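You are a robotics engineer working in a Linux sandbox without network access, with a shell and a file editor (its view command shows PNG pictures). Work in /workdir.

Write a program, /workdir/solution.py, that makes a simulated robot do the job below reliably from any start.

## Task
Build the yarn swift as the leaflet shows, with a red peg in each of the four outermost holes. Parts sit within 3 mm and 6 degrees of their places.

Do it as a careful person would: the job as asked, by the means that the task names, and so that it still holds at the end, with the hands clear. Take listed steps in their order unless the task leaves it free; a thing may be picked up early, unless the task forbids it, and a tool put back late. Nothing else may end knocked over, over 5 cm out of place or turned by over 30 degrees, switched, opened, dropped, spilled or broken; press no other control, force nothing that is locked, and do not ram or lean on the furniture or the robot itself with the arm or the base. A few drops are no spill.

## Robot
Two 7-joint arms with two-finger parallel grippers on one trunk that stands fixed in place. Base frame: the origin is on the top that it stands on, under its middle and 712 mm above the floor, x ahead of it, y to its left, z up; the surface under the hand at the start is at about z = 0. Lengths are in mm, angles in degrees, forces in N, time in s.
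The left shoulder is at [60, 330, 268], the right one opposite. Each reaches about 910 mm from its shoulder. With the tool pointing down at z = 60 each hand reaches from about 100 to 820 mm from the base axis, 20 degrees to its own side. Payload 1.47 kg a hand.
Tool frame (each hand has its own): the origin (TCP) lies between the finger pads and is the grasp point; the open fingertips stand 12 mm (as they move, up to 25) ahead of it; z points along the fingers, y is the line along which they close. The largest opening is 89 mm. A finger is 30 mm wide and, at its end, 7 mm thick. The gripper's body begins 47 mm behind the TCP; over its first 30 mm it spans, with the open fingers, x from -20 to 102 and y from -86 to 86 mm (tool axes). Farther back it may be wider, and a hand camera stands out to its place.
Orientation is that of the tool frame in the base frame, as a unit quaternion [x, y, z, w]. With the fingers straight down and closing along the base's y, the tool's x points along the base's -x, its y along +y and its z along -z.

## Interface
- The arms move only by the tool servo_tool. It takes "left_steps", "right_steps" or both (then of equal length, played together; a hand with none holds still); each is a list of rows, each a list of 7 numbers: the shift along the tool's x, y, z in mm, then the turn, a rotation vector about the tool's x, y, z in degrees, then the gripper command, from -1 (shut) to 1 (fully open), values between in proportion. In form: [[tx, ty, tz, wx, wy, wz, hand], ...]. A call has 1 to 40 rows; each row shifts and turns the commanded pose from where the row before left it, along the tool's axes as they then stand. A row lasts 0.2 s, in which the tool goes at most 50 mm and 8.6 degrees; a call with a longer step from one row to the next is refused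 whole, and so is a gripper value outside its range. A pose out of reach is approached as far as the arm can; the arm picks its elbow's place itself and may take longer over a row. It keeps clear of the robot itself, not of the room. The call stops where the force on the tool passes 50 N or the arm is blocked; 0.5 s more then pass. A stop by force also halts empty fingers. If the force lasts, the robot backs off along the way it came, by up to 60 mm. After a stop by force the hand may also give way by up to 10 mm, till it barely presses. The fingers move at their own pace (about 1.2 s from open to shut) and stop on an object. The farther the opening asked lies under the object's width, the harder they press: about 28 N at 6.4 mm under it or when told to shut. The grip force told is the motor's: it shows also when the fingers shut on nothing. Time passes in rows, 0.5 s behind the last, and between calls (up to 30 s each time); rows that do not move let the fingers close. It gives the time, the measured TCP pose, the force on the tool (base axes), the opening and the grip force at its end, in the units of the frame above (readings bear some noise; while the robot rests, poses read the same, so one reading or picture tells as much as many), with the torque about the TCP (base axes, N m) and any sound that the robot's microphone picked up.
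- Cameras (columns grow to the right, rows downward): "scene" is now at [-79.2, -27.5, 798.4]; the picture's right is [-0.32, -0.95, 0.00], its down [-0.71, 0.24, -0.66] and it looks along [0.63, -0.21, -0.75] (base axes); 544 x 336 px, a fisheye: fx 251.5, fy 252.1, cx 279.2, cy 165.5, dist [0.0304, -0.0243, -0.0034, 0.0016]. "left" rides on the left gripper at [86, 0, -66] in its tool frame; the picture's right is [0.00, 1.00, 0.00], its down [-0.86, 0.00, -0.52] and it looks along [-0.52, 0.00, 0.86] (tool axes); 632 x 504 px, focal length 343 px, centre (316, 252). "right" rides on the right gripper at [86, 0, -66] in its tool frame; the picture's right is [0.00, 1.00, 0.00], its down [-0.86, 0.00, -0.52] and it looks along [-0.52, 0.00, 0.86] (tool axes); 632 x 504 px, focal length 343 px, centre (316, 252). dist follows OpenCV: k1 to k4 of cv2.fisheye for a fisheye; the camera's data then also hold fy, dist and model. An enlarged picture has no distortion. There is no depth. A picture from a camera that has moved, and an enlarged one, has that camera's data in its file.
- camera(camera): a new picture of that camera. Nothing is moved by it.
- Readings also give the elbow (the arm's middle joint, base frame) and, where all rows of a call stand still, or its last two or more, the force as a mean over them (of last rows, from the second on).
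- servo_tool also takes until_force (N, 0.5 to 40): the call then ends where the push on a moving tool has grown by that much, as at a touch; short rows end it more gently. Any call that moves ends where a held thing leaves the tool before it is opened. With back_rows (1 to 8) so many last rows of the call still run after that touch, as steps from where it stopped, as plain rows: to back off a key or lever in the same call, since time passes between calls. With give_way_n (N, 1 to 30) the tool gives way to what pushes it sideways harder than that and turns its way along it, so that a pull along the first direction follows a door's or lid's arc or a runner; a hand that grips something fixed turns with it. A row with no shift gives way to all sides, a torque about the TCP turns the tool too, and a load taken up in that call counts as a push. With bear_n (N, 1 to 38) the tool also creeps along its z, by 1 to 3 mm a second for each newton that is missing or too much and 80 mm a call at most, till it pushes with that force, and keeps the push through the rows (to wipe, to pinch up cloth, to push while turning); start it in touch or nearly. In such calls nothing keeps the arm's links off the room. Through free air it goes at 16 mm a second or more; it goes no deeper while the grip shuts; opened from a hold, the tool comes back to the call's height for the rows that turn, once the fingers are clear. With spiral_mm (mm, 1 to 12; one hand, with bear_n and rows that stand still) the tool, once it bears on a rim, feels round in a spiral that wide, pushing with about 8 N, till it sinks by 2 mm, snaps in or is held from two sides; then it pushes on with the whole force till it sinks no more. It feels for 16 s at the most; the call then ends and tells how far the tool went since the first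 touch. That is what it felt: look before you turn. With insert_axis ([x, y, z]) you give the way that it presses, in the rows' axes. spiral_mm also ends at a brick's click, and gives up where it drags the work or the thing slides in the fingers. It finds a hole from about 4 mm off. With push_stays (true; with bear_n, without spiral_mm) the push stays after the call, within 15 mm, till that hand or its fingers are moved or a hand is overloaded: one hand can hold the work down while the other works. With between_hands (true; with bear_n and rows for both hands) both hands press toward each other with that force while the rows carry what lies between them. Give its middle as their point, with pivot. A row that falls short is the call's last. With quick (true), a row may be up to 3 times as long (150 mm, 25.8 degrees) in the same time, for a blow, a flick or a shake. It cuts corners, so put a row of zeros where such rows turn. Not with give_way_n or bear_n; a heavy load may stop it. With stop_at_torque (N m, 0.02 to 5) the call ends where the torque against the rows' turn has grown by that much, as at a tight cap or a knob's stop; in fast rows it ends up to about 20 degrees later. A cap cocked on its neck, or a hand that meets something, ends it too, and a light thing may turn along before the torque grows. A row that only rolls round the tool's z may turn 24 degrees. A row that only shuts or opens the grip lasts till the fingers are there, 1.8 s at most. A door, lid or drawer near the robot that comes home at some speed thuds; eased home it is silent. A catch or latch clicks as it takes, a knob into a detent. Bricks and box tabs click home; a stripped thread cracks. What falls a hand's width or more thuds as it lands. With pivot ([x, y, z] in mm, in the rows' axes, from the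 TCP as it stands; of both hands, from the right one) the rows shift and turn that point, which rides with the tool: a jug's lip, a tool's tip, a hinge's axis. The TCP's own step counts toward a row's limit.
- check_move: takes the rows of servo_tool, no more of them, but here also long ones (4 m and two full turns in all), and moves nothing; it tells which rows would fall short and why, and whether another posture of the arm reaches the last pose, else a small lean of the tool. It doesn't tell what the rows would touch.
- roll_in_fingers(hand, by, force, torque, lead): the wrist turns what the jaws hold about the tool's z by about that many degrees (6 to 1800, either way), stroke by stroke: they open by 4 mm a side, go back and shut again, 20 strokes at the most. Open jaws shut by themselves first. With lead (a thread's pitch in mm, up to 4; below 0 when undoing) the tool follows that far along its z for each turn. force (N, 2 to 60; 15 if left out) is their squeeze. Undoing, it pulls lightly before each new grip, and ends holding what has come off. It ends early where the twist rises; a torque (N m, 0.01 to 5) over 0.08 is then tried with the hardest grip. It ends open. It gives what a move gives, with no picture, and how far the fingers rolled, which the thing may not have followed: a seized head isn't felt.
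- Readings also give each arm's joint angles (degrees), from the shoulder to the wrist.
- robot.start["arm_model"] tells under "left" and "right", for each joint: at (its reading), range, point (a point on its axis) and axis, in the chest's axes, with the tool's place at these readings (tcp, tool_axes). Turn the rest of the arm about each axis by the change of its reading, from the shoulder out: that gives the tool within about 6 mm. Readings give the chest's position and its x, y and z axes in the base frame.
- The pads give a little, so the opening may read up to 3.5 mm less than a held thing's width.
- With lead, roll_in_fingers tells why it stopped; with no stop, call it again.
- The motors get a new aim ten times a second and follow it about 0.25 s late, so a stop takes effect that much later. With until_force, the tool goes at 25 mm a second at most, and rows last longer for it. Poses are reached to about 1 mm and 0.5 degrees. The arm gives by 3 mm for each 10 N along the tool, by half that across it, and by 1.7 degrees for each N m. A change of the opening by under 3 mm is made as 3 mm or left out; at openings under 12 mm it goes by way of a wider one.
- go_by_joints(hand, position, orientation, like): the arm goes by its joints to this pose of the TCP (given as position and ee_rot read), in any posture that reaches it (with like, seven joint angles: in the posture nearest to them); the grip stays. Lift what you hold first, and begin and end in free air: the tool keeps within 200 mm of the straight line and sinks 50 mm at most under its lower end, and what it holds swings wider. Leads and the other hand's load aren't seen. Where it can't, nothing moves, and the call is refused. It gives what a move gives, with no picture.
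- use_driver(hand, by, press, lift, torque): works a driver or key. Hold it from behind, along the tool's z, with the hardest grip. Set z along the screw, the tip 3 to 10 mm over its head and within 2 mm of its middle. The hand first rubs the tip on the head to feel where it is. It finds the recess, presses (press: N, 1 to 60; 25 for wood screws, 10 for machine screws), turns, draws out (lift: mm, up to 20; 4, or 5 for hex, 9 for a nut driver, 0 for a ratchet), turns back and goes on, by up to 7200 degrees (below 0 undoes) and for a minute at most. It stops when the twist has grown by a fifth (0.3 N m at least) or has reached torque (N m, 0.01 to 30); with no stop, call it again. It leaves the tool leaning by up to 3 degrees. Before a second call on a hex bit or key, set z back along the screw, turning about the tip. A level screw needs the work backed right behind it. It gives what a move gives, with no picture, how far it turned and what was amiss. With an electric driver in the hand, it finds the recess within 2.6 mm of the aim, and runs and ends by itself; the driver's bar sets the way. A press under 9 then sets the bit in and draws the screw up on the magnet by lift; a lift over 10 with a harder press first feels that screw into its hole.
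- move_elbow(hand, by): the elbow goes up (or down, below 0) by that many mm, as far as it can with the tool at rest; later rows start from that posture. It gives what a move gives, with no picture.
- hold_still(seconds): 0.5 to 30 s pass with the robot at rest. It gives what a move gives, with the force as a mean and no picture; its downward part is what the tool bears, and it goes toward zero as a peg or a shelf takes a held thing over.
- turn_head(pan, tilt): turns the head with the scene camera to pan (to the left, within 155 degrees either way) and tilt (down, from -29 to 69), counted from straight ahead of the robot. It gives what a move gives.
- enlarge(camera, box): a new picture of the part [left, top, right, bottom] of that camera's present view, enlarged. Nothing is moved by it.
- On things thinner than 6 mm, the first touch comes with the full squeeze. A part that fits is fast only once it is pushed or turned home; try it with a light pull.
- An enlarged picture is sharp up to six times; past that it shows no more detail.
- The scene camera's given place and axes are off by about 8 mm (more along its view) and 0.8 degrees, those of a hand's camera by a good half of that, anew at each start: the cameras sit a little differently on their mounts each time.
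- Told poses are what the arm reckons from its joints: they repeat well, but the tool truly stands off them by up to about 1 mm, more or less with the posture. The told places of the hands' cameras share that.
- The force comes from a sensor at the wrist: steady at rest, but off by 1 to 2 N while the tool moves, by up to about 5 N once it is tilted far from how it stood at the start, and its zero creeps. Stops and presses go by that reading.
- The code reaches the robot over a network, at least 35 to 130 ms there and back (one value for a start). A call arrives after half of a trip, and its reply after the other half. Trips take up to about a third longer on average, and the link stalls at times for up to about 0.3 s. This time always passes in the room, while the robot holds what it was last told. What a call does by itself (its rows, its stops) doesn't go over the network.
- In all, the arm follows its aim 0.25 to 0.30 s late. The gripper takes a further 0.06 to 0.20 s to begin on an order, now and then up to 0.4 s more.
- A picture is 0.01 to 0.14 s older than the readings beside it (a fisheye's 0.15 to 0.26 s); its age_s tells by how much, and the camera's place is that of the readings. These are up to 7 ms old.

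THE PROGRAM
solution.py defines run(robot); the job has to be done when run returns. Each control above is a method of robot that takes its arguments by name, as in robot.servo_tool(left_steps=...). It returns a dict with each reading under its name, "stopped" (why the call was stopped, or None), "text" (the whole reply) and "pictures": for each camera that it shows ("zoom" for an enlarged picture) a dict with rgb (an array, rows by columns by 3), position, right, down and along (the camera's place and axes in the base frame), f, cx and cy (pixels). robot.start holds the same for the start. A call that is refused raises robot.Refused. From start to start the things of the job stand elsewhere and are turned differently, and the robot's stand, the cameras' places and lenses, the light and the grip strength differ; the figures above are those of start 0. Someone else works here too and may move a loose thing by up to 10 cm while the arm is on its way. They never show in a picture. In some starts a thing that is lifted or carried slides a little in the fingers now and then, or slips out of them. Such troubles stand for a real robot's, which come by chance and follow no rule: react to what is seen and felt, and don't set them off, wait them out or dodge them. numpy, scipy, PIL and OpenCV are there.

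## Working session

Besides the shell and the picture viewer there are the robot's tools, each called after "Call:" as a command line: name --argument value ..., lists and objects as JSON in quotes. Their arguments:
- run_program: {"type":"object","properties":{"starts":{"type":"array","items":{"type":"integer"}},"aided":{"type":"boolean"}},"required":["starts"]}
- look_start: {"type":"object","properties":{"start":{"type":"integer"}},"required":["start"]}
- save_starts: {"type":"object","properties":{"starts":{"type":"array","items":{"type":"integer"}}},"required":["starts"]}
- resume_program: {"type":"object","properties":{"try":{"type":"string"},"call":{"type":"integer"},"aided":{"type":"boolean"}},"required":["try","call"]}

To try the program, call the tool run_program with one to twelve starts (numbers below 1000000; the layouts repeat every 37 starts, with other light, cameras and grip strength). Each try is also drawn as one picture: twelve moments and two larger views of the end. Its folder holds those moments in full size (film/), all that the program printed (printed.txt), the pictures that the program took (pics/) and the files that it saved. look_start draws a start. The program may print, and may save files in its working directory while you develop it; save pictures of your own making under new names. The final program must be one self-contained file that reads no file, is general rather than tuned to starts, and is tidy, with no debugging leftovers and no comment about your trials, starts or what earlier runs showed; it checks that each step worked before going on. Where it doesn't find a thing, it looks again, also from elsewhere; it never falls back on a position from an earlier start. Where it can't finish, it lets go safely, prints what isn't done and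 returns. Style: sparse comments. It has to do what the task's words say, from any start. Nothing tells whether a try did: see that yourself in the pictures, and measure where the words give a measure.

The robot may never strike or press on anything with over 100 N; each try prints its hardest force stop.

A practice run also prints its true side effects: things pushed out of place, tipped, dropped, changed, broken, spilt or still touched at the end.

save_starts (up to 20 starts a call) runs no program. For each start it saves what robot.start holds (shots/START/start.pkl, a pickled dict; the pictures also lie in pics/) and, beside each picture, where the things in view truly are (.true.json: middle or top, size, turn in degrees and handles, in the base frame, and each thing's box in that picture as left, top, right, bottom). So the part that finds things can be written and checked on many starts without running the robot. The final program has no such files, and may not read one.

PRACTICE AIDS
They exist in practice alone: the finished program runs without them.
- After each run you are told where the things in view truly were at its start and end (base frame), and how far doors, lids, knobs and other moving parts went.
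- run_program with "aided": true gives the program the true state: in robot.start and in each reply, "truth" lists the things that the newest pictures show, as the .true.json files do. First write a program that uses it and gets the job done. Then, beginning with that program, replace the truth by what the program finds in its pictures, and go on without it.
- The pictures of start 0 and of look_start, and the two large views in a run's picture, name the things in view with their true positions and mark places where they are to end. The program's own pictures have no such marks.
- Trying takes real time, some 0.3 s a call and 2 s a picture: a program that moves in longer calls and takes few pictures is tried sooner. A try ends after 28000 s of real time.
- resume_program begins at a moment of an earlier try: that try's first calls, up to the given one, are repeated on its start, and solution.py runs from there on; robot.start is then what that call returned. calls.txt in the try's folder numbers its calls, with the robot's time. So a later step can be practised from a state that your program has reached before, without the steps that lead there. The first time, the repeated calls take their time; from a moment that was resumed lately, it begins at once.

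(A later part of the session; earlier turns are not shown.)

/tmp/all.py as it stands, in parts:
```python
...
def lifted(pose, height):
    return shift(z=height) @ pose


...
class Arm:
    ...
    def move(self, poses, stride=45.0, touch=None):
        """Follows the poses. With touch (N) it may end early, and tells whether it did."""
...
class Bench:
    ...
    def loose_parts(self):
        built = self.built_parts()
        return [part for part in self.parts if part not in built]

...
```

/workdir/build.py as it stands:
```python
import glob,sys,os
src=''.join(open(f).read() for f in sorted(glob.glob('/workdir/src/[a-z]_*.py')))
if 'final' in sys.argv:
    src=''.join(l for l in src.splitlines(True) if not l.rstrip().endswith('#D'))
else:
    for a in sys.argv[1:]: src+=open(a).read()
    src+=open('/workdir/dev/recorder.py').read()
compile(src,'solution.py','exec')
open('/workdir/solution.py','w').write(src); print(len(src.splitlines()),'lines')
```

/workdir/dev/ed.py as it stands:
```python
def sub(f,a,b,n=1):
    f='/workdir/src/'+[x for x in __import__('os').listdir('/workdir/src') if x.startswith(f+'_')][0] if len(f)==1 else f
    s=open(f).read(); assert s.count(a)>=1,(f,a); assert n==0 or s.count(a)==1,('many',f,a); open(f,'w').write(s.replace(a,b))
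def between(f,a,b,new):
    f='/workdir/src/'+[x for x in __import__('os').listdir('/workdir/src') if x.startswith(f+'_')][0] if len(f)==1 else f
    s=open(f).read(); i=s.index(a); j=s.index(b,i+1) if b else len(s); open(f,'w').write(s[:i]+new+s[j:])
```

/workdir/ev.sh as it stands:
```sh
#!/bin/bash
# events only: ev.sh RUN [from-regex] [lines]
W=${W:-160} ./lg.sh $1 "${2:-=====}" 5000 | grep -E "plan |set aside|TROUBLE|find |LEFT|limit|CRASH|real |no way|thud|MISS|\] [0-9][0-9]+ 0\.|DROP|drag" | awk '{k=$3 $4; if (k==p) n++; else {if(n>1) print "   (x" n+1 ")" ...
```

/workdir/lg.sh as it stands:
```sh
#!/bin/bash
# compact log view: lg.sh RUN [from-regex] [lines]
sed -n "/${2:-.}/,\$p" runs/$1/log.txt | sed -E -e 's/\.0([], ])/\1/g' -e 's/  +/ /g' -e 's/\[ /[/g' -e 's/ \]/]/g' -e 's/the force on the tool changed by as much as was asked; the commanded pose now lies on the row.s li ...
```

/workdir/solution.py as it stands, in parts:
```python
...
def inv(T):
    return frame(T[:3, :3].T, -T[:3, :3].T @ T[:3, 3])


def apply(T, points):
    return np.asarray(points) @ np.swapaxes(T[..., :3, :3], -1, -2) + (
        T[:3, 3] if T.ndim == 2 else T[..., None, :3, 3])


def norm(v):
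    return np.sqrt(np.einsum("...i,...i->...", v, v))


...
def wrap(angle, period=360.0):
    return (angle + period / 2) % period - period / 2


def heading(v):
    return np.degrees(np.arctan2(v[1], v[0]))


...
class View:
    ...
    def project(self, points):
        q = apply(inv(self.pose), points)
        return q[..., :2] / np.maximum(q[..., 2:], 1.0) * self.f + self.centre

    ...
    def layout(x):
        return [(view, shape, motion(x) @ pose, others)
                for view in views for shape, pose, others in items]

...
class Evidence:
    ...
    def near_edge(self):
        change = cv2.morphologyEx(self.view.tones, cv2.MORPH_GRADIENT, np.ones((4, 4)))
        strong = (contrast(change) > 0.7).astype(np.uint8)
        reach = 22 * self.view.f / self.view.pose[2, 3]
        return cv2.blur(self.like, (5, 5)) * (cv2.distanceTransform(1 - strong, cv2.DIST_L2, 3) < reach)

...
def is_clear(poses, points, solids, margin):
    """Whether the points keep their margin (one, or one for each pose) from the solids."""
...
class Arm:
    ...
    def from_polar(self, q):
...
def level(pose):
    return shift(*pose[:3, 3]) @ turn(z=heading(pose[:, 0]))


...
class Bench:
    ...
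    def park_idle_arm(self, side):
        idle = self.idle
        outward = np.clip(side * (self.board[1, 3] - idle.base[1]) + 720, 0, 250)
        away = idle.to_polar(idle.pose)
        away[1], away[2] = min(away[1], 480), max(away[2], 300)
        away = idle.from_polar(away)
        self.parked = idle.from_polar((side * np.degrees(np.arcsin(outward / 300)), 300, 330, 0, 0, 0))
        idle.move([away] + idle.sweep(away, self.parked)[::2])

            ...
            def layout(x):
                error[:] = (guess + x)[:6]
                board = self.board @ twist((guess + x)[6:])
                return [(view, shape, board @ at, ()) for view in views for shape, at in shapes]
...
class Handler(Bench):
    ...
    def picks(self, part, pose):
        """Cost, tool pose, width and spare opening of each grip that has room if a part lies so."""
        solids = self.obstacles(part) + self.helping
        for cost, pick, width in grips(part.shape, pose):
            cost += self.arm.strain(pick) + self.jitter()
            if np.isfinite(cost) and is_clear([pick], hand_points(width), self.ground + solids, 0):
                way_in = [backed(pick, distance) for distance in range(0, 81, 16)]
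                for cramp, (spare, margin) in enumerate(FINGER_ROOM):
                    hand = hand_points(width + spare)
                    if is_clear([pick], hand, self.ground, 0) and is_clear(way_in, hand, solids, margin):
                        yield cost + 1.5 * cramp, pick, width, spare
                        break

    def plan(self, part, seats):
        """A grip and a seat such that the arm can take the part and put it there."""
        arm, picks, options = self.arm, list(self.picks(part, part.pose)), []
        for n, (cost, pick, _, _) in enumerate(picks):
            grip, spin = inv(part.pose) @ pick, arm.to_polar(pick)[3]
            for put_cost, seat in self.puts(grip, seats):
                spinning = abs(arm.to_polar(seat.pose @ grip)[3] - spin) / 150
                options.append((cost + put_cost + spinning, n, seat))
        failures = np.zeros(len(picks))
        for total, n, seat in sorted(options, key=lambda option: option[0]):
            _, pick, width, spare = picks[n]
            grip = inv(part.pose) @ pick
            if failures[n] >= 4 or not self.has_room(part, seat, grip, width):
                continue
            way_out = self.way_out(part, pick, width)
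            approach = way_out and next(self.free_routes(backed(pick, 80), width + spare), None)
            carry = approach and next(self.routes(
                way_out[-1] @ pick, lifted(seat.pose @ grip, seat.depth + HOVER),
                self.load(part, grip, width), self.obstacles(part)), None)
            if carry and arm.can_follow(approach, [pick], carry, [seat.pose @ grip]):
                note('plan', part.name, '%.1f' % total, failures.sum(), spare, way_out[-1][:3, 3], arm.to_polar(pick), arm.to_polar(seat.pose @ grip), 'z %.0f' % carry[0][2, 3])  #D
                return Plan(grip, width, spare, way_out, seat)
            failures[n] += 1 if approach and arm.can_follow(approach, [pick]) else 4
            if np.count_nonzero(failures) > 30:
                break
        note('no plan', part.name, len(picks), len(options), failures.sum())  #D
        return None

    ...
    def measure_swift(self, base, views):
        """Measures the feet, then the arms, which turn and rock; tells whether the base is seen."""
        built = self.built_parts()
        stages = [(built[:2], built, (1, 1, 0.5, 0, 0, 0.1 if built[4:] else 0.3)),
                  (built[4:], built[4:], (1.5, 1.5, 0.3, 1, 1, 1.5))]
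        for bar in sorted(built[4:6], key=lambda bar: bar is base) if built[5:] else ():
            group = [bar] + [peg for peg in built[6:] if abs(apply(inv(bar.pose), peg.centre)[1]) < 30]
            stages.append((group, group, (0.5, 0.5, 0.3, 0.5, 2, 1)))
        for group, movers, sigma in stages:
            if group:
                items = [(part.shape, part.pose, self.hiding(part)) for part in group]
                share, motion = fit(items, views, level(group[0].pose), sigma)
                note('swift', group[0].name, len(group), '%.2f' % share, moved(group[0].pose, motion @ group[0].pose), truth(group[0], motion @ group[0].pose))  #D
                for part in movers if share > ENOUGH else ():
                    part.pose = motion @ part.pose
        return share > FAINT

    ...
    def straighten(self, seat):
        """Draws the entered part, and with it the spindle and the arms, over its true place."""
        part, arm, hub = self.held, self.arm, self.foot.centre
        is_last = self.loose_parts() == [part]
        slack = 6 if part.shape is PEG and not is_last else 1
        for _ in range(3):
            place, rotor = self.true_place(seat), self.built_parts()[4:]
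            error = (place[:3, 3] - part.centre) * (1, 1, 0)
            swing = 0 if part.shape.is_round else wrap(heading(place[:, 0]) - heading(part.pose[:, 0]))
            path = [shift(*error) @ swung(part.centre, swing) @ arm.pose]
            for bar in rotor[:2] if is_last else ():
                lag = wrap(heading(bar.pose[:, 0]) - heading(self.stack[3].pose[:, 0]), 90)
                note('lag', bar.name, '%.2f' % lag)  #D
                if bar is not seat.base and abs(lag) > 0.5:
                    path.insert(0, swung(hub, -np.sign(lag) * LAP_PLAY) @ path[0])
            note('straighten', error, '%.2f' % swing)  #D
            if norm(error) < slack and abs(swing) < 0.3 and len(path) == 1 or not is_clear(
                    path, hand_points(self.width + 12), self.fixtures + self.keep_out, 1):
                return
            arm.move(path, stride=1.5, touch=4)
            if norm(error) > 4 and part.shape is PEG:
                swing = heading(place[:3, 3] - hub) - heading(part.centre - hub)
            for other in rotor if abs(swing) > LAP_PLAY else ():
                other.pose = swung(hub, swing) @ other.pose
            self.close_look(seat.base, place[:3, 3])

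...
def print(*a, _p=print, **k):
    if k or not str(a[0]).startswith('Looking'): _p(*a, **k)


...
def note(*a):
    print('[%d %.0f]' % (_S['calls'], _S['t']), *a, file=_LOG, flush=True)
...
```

```bash
cd /workdir && for s in 45 49 47; do echo == $s; W=150 ./ev.sh 039_start$s "DROP" 300 | grep -vE "MISS .* 0\.[0-26-9][0-9] |no plan|set aside" | head -20; done
```

```text
== 45
[76 127] DROP spindle [26.6 26.8]
[76 127] TROUBLE test drop
[91 144] find spindle 12 0.37 T [311 -273 50] -125.0/0 e[-101.7 -88.4 -5.5]
[99 155] find spindle 12 0.37 T [311 -273 50] -125.0/0 e[-86. -95.3 -14.6]
[116 165] no way
[128 177] find spindle 12 0.73 T [311 -273 50] -125.0/0 e[-0.3 -0.4 -0.1]
[137 189] plan spindle 0.8 0 24 [0. 0. 55.] [12.7 257.1 83.2 -27.7 0. 0.1] [7.4 226.4 86.9 -22.4 -0. 0.] z 138
[160 212] locate spindle [57 58] 55 0.78 [-1. 0.4 0.1 0.5 1.4 -0.] T [285 -301 54] -125.0/0 e[-3.1 1. -0.3]
[169 220] plan collar 3.8 0 24 [0. 0. 30.] [-14.5 153.8 38.5 -42.9 21.1 21.6] [7. 228.1 61.2 -36.9 18. 24.] z 69
[187 249] DROP collar [-44.4 -43.3]
[187 249] TROUBLE test drop
[202 265] find collar 4 0.81 T [240 -343 17] 14.0/0 e[-0.8 -1. 0.7]
[205 279] drag collar [-4.2 179.8 137.2 -95.8 29.8 -3.] [-21.2 -21.2 0. 0. 0. 0.]
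[221 307] find collar 4 0.95 T [218 -364 17] 13.0/0 e[-0.6 -0.3 0.6]
[222 307] plan collar 4.6 0 12 [0. 0. 30.] [-12.6 162.8 37.6 -32. 8.1 14.2] [7.2 227.1 61.2 -37.1 9. 12.] z 113
[230 320] MISS collar [77 78 79 80] 1 0.52 [0. 0. -0. -0.1 -0.1 -0.] T [166 -373 17] 10.0/0 e[51.6 8.7 0.5]
[230 320] TROUBLE the collar isn't where it was seen
[245 338] find collar 4 0.93 T [166 -373 17] 10.0/0 e[-0.2 -0.5 0.6]
[246 338] plan collar 4.8 0 24 [0. 0. 30.] [-23.1 117.2 38.8 -18.2 10.8 27.6] [7.1 229.1 62.2 -21.8 11.1 27.9] z 89
[295 398] real 446 cpu 48 pictures 107
== 49
[112 178] DROP spindle [-27.7 -26.4]
[112 178] TROUBLE test drop
[127 196] find spindle 12 0.73 T [256 -177 50] -126.0/0 e[0.7 -0.7 -1.3]
[136 208] plan spindle 0 0 24 [0. 0. 55.] [37.9 249.2 82.1 7.1 0.1 -0.] [38.6 287.9 86.3 6.5 -0. -0.] z 137
[165 238] plan collar 0.3 0 24 [0. 0. 30.] [73.8 517.5 33.1 -61.4 0.3 -1.4] [38.6 287.9 57.2 -53.5 0. -0.] z 83
[183 268] DROP collar [43.1 -47.]
[183 268] TROUBLE test drop
[198 285] find collar 4 0.93 T [327 -198 17] 43.0/0 e[0.8 0.1 -0.1]
[201 299] drag collar [26.1 298. 136.5 33.9 -16.7 24.9] [15. -26. 0. 0. 0. 0.]
[217 326] find collar 4 0.99 T [342 -224 17] 41.0/0 e[0.6 0.5 -0.5]
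[218 326] plan collar 3.1 0 12 [0. 0. 30.] [20.6 301.8 33.4 -34.8 0.1 -1.] [38.6 287.8 57.2 -38.4 -0. 0.] z 108
[261 384] real 413 cpu 44 pictures 99
== 47
[78 130] DROP spindle [29.3 27.]
[78 130] TROUBLE test drop
[93 147] find spindle 12 0.77 T [314 279 50] -165.0/0 e[-0. -0.5 0.2]
[102 159] plan spindle 0 0 24 [0. 0. 30.] [-11.5 258.9 82.9 -3.5 0.1 -0.] [-19.6 238.6 87. -10.5 -0. 0.] z 158
[125 183] locate spindle [45 46] 55 0.77 [-1.1 0.5 0.2 0.8 1.6 -0.] T [284 251 54] -180.0/0 e[-0.6 0.2 0.9]
[134 191] plan collar 0 0 24 [0. 0. 30.] [53. 344.3 34. 2.1 2.9 -2.2] [-19.5 238.1 57.3 4.4 -0. 0.] z 109
[152 224] DROP collar [-43.9 47.3]
[152 224] TROUBLE test drop
[167 241] find collar 4 0.78 T [241 297 17] 97.0/0 e[0. -0.1 0.4]
[178 263] drag collar [-10.5 183. 135.7 30.5 -15.2 25.9] [-21.2 21.2 0. 0. 0. 0.]
[194 289] find collar 4 0.89 T [224 337 17] 93.0/0 e[0.4 -0.1 0.1]
[195 289] plan collar 3.5 0 24 [0. 0. 30.] [2.1 166.1 37. -28.1 7.4 14.6] [-19.7 239.6 60.7 -25.2 6.4 13.6] z 87
[241 349] real 387 cpu 40 pictures 89
```

```bash
cd /workdir; sed -n 40,200p src/c_vision.py; sed -n 75,200p src/d_search.py; python build.py final; python - <<'E'
import re,ast,collections
s=open('/workdir/solution.py').read(); t=ast.parse(s)
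names=collections.Counter(re.findall(r'\w+',s))
for n in ast.walk(t):
    if isinstance(n,(ast.FunctionDef,ast.ClassDef)) and names[n.name]<2: print('unused',n.name)
    if isinstance(n,ast.Name) and isinstance(n.ctx,ast.Store) and names[n.id]<2: print('unused var',n.id)
    if isinstance(n,ast.Attribute) and isinstance(n.ctx,ast.Store) and names[n.attr]<2: print('unused attr',n.attr)
    if isinstance(n,ast.FunctionDef):
        st={m.id for m in ast.walk(n) if isinstance(m,ast.Name) and isinstance(m.ctx,ast.Store)}|{a.arg for a in n.args.args}
        ld={m.id for m in ast.walk(n) if isinstance(m,ast.Name) and isinstance(m.ctx,ast.Load)}
        if st-ld-{'_','self'}: print(n.name,st-ld-{'_','self'})
print([i+1 for i,l in enumerate(s.splitlines()) if len(l)>100], max(map(len,s.splitlines())))
E
```

```text
    @property
    def pose(self):
        return self.tool @ CAMERA_MOUNT @ twist(self.mount_error)

    @cached_property
    def smooth(self):
        return cv2.GaussianBlur(self.rgb.astype(np.float32), (0, 0), 0.7)

    @cached_property
    def tones(self):
        return log_tones(self.smooth)

    def project(self, points):
        q = apply(inv(self.pose), points)
        return q[..., :2] / np.maximum(q[..., 2:], 1.0) * self.f + self.centre

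    def inside(self, pixels, border=3):
        return ((pixels > border) & (pixels < self.size - 1 - border)).all(-1)

    def sees(self, points, others=()):
        seen = self.inside(self.project(points))
        eye, tool = self.pose[:3, 3], self.tool
        for solid in finger_solids(self.opening):
            seen[seen] = ~solid.moved(tool).hides(points[seen], eye, 1.0)
        for solid in others:
            seen[seen] = ~solid.hides(points[seen], eye, -0.5)
        return seen

    def outline(self, shape, pose, others=()):
        """A shape's visible edge points, their pixels, their normals, and which run lengthwise."""
        points, tangents = shape.outline(apply(inv(pose), self.pose[:3, 3]))
        seen = self.sees(apply(pose, points), others)
        points, tangents = points[seen], tangents[seen]
        pixels = self.project(apply(pose, points))
        along = unit(self.project(apply(pose, points + 0.1 * tangents)) - pixels)
        return points, pixels, along[:, ::-1] * (1, -1), np.abs(tangents @ shape.axis) > 0.99

    def scale(self, points):
        """Pixels per mm."""
        return self.f / norm(points - self.pose[:3, 3])

    def edges_across(self, pixels, normals, reach, bright=False):
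        """The best edges within reach along each normal: their offsets and merits from 0 to 1."""
        if not len(pixels):
            return np.zeros((2, 0, 4))
        limit = min(np.ceil(reach.max()), 90) + 2.5
        steps = np.arange(-limit, limit + 0.1, 0.5)
        sideways = normals[:, ::-1] * (1, -1)
        lanes = np.array([
            cv2.remap(self.smooth, np.float32((pixels + side * sideways)[:, None]
                                              + steps[:, None] * normals[:, None]),
                      None, cv2.INTER_CUBIC, borderMode=cv2.BORDER_REPLICATE)
            for side in (-1.5, 0, 1.5)])
        profile = lanes.mean(0)
        if bright:
            grey = profile.sum(2)
            strength = grey[:, 4:-4] - np.maximum(grey[:, :-8], grey[:, 8:]) * 0.6 \
                - np.minimum(grey[:, :-8], grey[:, 8:]) * 0.4
        else:
            strength = norm(profile[:, 5:-3] - profile[:, 3:-5])
        steps = steps[5:-5]
        a, b, c = strength[:, :-2], strength[:, 1:-1], strength[:, 2:]
        askew = norm(lanes[0] - lanes[2])[:, 5:-5]
        merit = b ** 2 / (b ** 2 + (0.7 * askew) ** 2 + 4 * np.abs(b) + 25)
        merit *= (b >= a) & (b > c) & (b > 2) & (np.abs(steps) <= reach[:, None])
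        best = np.arange(len(pixels))[:, None], np.argsort(-merit, 1)[:, :4]
        a, b, c = a[best], b[best], c[best]
        fine = 0.25 * (a - c) / np.minimum(a - 2 * b + c, -1e-6)
        return steps[best[1]] + np.clip(fine, -0.5, 0.5), merit[best]


def adjust(layout, sigma, reaches):
    """The parameters x that bring most model edges onto edges in the pictures.

    layout(x) lists (view, shape, pose, solids that may hide it); sigma is the spread expected
    of each parameter, 0 for a fixed one; each round looks for edges within its reach in mm.
    """
    free = np.flatnonzero(sigma)
    x, sigma = np.zeros(len(sigma)), np.array(sigma, float)[free]
    for reach in reaches:
        samples, edges = [], []
        for view, shape, pose, others in layout(x):
            points, pixels, normals, _ = view.outline(shape, pose, others)
            scale = view.scale(apply(pose, points))
            samples.append((points, normals))
            edges.append((*view.edges_across(pixels, normals, reach * scale + 2, shape.bright),
                          scale))
        offsets, merits, scale = map(np.concatenate, zip(*edges))

        def across(at):
            return np.concatenate([(view.project(apply(pose, points)) * normals).sum(1) for
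                                   (view, _, pose, _), (points, normals) in zip(layout(at), samples)])

        J = (np.stack([across(x + 0.01 * np.eye(len(x))[i]) for i in free]) - across(x)).T / 0.01
        steps = RANDOM.normal(0, sigma * reach / reaches[0], (60 if reach > 1.5 else 1, len(free)))
        steps[0] = 0
        for blur in np.geomspace(reach / 3, max(0.1, reach / 20), 7):
            width = 0.5 + blur * scale
            misses = (offsets - (steps @ J.T)[..., None]) / width[:, None]
            pull = merits * np.exp(-0.5 * np.minimum(misses ** 2, 30))
            targets = offsets[np.arange(len(J)), pull.argmax(-1)]
            weights = 0.3 * pull.max(-1) / width ** 2
            normal = (J.T * weights[:, None]) @ J + np.diag(sigma ** -2)
            wanted = (weights * targets) @ J - x[free] / sigma ** 2
            steps = np.linalg.solve(normal, wanted[..., None])[..., 0]
        x[free] += steps[np.argmax(pull.max(-1).sum(1) - 0.5 * norm((x[free] + steps) / sigma) ** 2)]
    layout(x)
    return x


def support(sights):
    """From 0 to 1: how far the pictures bear out the edges, both lengthwise and across."""
    hits, counts = np.zeros(2), np.zeros(2)
    for view, shape, pose, others in sights:
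        points, pixels, normals, lengthwise = view.outline(shape, pose, others)
        slack = 1.1 + 0.25 * view.scale(apply(pose, points))
        merits = view.edges_across(pixels, normals, slack, shape.bright)[1][:, 0]
        hits += np.bincount(lengthwise, np.clip(merits * 4 - 0.7, 0, 1), 2)
        counts += np.bincount(lengthwise, minlength=2)
    overall = hits.sum() / (counts.sum() + 10)
    return float(np.min((hits + 15 * overall) / (counts + 15)))


def fit(items, views, pivot, sigma, reaches=(6, 3, 1, 1)):
    """Moves items (shape, pose, solids that may hide it) as one. Returns support and motion."""
    def motion(x):
        return pivot @ twist(x) @ inv(pivot)

    def layout(x):
        return [(view, shape, motion(x) @ pose, others)
                for view in views for shape, pose, others in items]

    x = adjust(layout, sigma, reaches)
    return support(layout(x)), motion(x)
        i, k = np.nonzero(faces(eyes, points, first) * faces(eyes, points, second) < 0)
        out = unit(np.cross(tangents[k], eyes[i] - points[k]))
        out = placed(i, out * gap * np.sign((out * (first + second)[k]).sum(1))[:, None])
        at = placed(i, points[k]) + origins[i]
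        (inner, seen), (outer, seen_too) = e.pixels(at - out), e.pixels(at + out)
        seen &= seen_too
        step = np.maximum(contrast(tones[inner] - tones[outer]) * (1 - 0.25 * e.like[outer]), 0)
        sums[0] += np.bincount(i, seen * e.like[inner] * step, len(poses))
        sums[1] += np.bincount(i, seen, len(poses))
        i, k = np.nonzero(faces(eyes, *np.moveaxis(shape.holes, 1, 0)) > 0.5 * norm(eyes)[:, None])
        at = placed(i, shape.holes[k, 0]) + origins[i]
        hole, seen = e.pixels(at)
        rim = np.min([tones[e.pixels(at + 10 * side * axes[i, :, a])[0]][:, 2]
                      for side in (-1, 1) for a in (0, 1)], 0)
        dark = np.clip((rim - tones[hole][:, 2]) * 3, 0, 1)
        sums[2] += np.bincount(i, seen * dark, len(poses))
        sums[3] += np.bincount(i, seen, len(poses))
    holes = (sums[2] + 0.3) / (sums[3] + 0.5) if len(shape.holes) else 1.0
    return sums[0] / (sums[1] + 0.05 * len(points)) * (0.4 + 0.6 * holes)


def colour_share(points, evidence):
    total, count = 0, 0.3
    for e in evidence:
        pixels, seen = e.pixels(points)
        total, count = total + (e.near_edge[pixels] * seen).sum(-1), count + seen.sum(-1)
    return total / count


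def lying(shape, evidence, low, high, count=60000):
    """Poses between two corners of the table that have the shape's colour along their middle."""
    poses = []
    for rest, height in shape.rests:
        n = count // len(shape.rests)
        tries = int(np.prod(high - low) / 10 / len(shape.rests)) + n
        raised = RANDOM.uniform(0, 70, tries) * (RANDOM.random(tries) < 0.5)
        centres = np.c_[RANDOM.uniform(low, high, (tries, 2)), height + 4 + raised]
        likely = np.flatnonzero(colour_share(centres[:, None], evidence) > 0.45)
        if len(likely):
            pick = RANDOM.choice(likely, min(n, 100 * len(likely)))
            slope = np.arcsin(np.minimum(raised[pick] / shape.half.max(), 0.8))
            angles = np.c_[RANDOM.uniform(0, 2 * np.pi, len(pick)),
                           slope * RANDOM.integers(-1, 2, len(pick))]
            batch = np.tile(np.eye(4), (len(pick), 1, 1))
            batch[:, :3, :3] = Rotation.from_euler("ZY", angles).as_matrix() @ rest[:3, :3]
            batch[:, :3, 3] = centres[pick]
            share = colour_share(apply(batch, shape.core), evidence)
            poses += list(batch[np.argsort(-np.minimum(share, 0.75), kind="stable")[:n // 10]])
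    return poses


def polish(shape, pose, evidence, gaps, count=150):
    """Random search near a pose, ever finer. Returns the score and the pose."""
    for gap in gaps:
        sigma = np.repeat([gap, min(gap / shape.half.max(), 0.12)], 3) * (1, 1, 0.5, 0.5, 0.5, 1)
        steps = RANDOM.normal(0, 1, (count, 6)) * sigma * RANDOM.choice([0.4, 1, 2], (count, 1))
        steps[0] = 0
        poses = np.tile(pose, (count, 1, 1))
        poses[:, :3, :3] = Rotation.from_rotvec(steps[:, 3:]).as_matrix() @ pose[:3, :3]
        poses[:, :3, 3] += steps[:, :3]
        poses[1::3, :3, 3] += np.outer(RANDOM.normal(0, gap / 25, len(poses[1::3])),
                                       pose[:3, :3] @ shape.core[0])
        sunk = -apply(poses, shape.probes[::3, 0])[..., 2].min(1)
        scores = match(shape, poses, evidence, gap) - 0.02 * np.maximum(sunk - 2, 0)
        pose = poses[scores.argmax()]
    return scores.max(), pose


def search(shape, evidence, poses):
    """The few likeliest poses of a shape near any of the given ones."""
    if not poses:
        return []
    poses = np.array(poses)
    scores = match(shape, poses, evidence, min(6.0, 0.7 * shape.half.min()))
    marks, found = apply(poses, shape.core), []
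    while len(found) < 12 and scores.max() > 0.05:
        best = scores.argmax()
        found.append((0.0, poses[best]))
        same_way_up = np.abs(poses[:, 2, 2] - poses[best, 2, 2]) < 0.5
        scores[same_way_up & (norm(marks - marks[best]).max(1) < 20)] = 0
    for gaps, keep in (((5, 4, 3), 12), ((4, 3, 3, 2), 6), ((3, 2, 2, 2), 4)):
        found = sorted((polish(shape, pose, evidence, gaps) for _, pose in found[:keep]),
                       key=lambda result: -result[0])
    return [pose for score, pose in found if score > 0.2]


def search_by_top(shape, evidence, low, high):
    """Upright poses of a mirror-bright pin, of which only the top has a colour of its own."""
    x, y = np.meshgrid(*(np.arange(a, b, 2.5) for a, b in zip(low, high)))
    ring = np.array([edge[0] for edge in ring_edge(0 * Z, 9, Z, 8)])
    found = []
    for ground in (0, MAT_TOP, MAT_TOP + 18, MAT_TOP + 24):
        tops = np.c_[x.ravel(), y.ravel(), np.full(x.size, ground + 2 * shape.half[2])]
        tops = tops[colour_share(tops[:, None], evidence) > 0.6]
        if len(tops):
            around = colour_share(tops[:, None] + ring, evidence)
            best = np.argmax(colour_share(tops[:, None], evidence) - around)
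            found.append(shift(*tops[best] - shape.half[2] * Z))
    return found
1911 lines
plan {'total'}
[433, 447, 520, 1007, 1369, 1459, 1580, 1600, 1823] 105
```

```bash
cd /workdir && python - <<'E'
exec(open('dev/ed.py').read())
sub('c','''            return np.concatenate([(view.project(apply(pose, points)) * normals).sum(1) for
                                   (view, _, pose, _), (points, normals) in zip(layout(at), samples)])''','''            return np.concatenate([
                (view.project(apply(pose, points)) * normals).sum(1)
                for (view, _, pose, _), (points, normals) in zip(layout(at), samples)])''')
sub('c','''        x[free] += steps[np.argmax(pull.max(-1).sum(1) - 0.5 * norm((x[free] + steps) / sigma) ** 2)]''','''        scores = pull.max(-1).sum(1) - 0.5 * norm((x[free] + steps) / sigma) ** 2
        x[free] += steps[scores.argmax()]''')
sub('d','''        reach = 22 * self.view.f / self.view.pose[2, 3]
        return cv2.blur(self.like, (5, 5)) * (cv2.distanceTransform(1 - strong, cv2.DIST_L2, 3) < reach)''','''        distance = cv2.distanceTransform(1 - strong, cv2.DIST_L2, 3)
        return cv2.blur(self.like, (5, 5)) * (distance < 22 * self.view.f / self.view.pose[2, 3])''')
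sub('f','''        self.parked = idle.from_polar((side * np.degrees(np.arcsin(outward / 300)), 300, 330, 0, 0, 0))''','''        azimuth = side * np.degrees(np.arcsin(outward / 300))
        self.parked = idle.from_polar((azimuth, 300, 330, 0, 0, 0))''')
sub('g','''                    if is_clear([pick], hand, self.ground, 0) and is_clear(way_in, hand, solids, margin):''','''                    if (is_clear([pick], hand, self.ground, 0)
                            and is_clear(way_in, hand, solids, margin)):''')
sub('g','''            group = [bar] + [peg for peg in built[6:] if abs(apply(inv(bar.pose), peg.centre)[1]) < 30]
            stages.append((group, group, (0.5, 0.5, 0.3, 0.5, 2, 1)))''','''            pegs = [peg for peg in built[6:] if abs(apply(inv(bar.pose), peg.centre)[1]) < 30]
            stages.append(([bar] + pegs, [bar] + pegs, (0.5, 0.5, 0.3, 0.5, 2, 1)))''')
sub('g','''            swing = 0 if part.shape.is_round else wrap(heading(place[:, 0]) - heading(part.pose[:, 0]))''','''            swing = 0 if part.shape.is_round else heading((place @ inv(level(part.pose)))[:, 0])''')
sub('g','''        for total, n, seat in sorted(options''','''        for _, n, seat in sorted(options''')
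sub('g','''note('plan', part.name, '%.1f' % total, ''','''note('plan', part.name, '%.1f' % picks[n][0], ''')
E
python build.py final; awk 'length>100{print NR": "$0}' solution.py
```

```text
1915 lines
1584:             touched = arm.move([lifted(aside, left), lifted(aside, left - 3), end], stride=2, touch=7)
1827:         for part in sorted((p for p in self.loose_parts() if p.shape is seats[0].shape), key=urgency):
```

```bash
cd /workdir && python - <<'E'
exec(open('dev/ed.py').read())
sub('g','''            touched = arm.move([lifted(aside, left), lifted(aside, left - 3), end], stride=2, touch=7)''','''            touched = arm.move([lifted(aside, left), lifted(aside, left - 3), end], 2, touch=7)''')
sub('h','''        for part in sorted((p for p in self.loose_parts() if p.shape is seats[0].shape), key=urgency):''','''        wanted = [part for part in self.loose_parts() if part.shape is seats[0].shape]
        for part in sorted(wanted, key=urgency):''')
E
python build.py
```

```text
1994 lines
```

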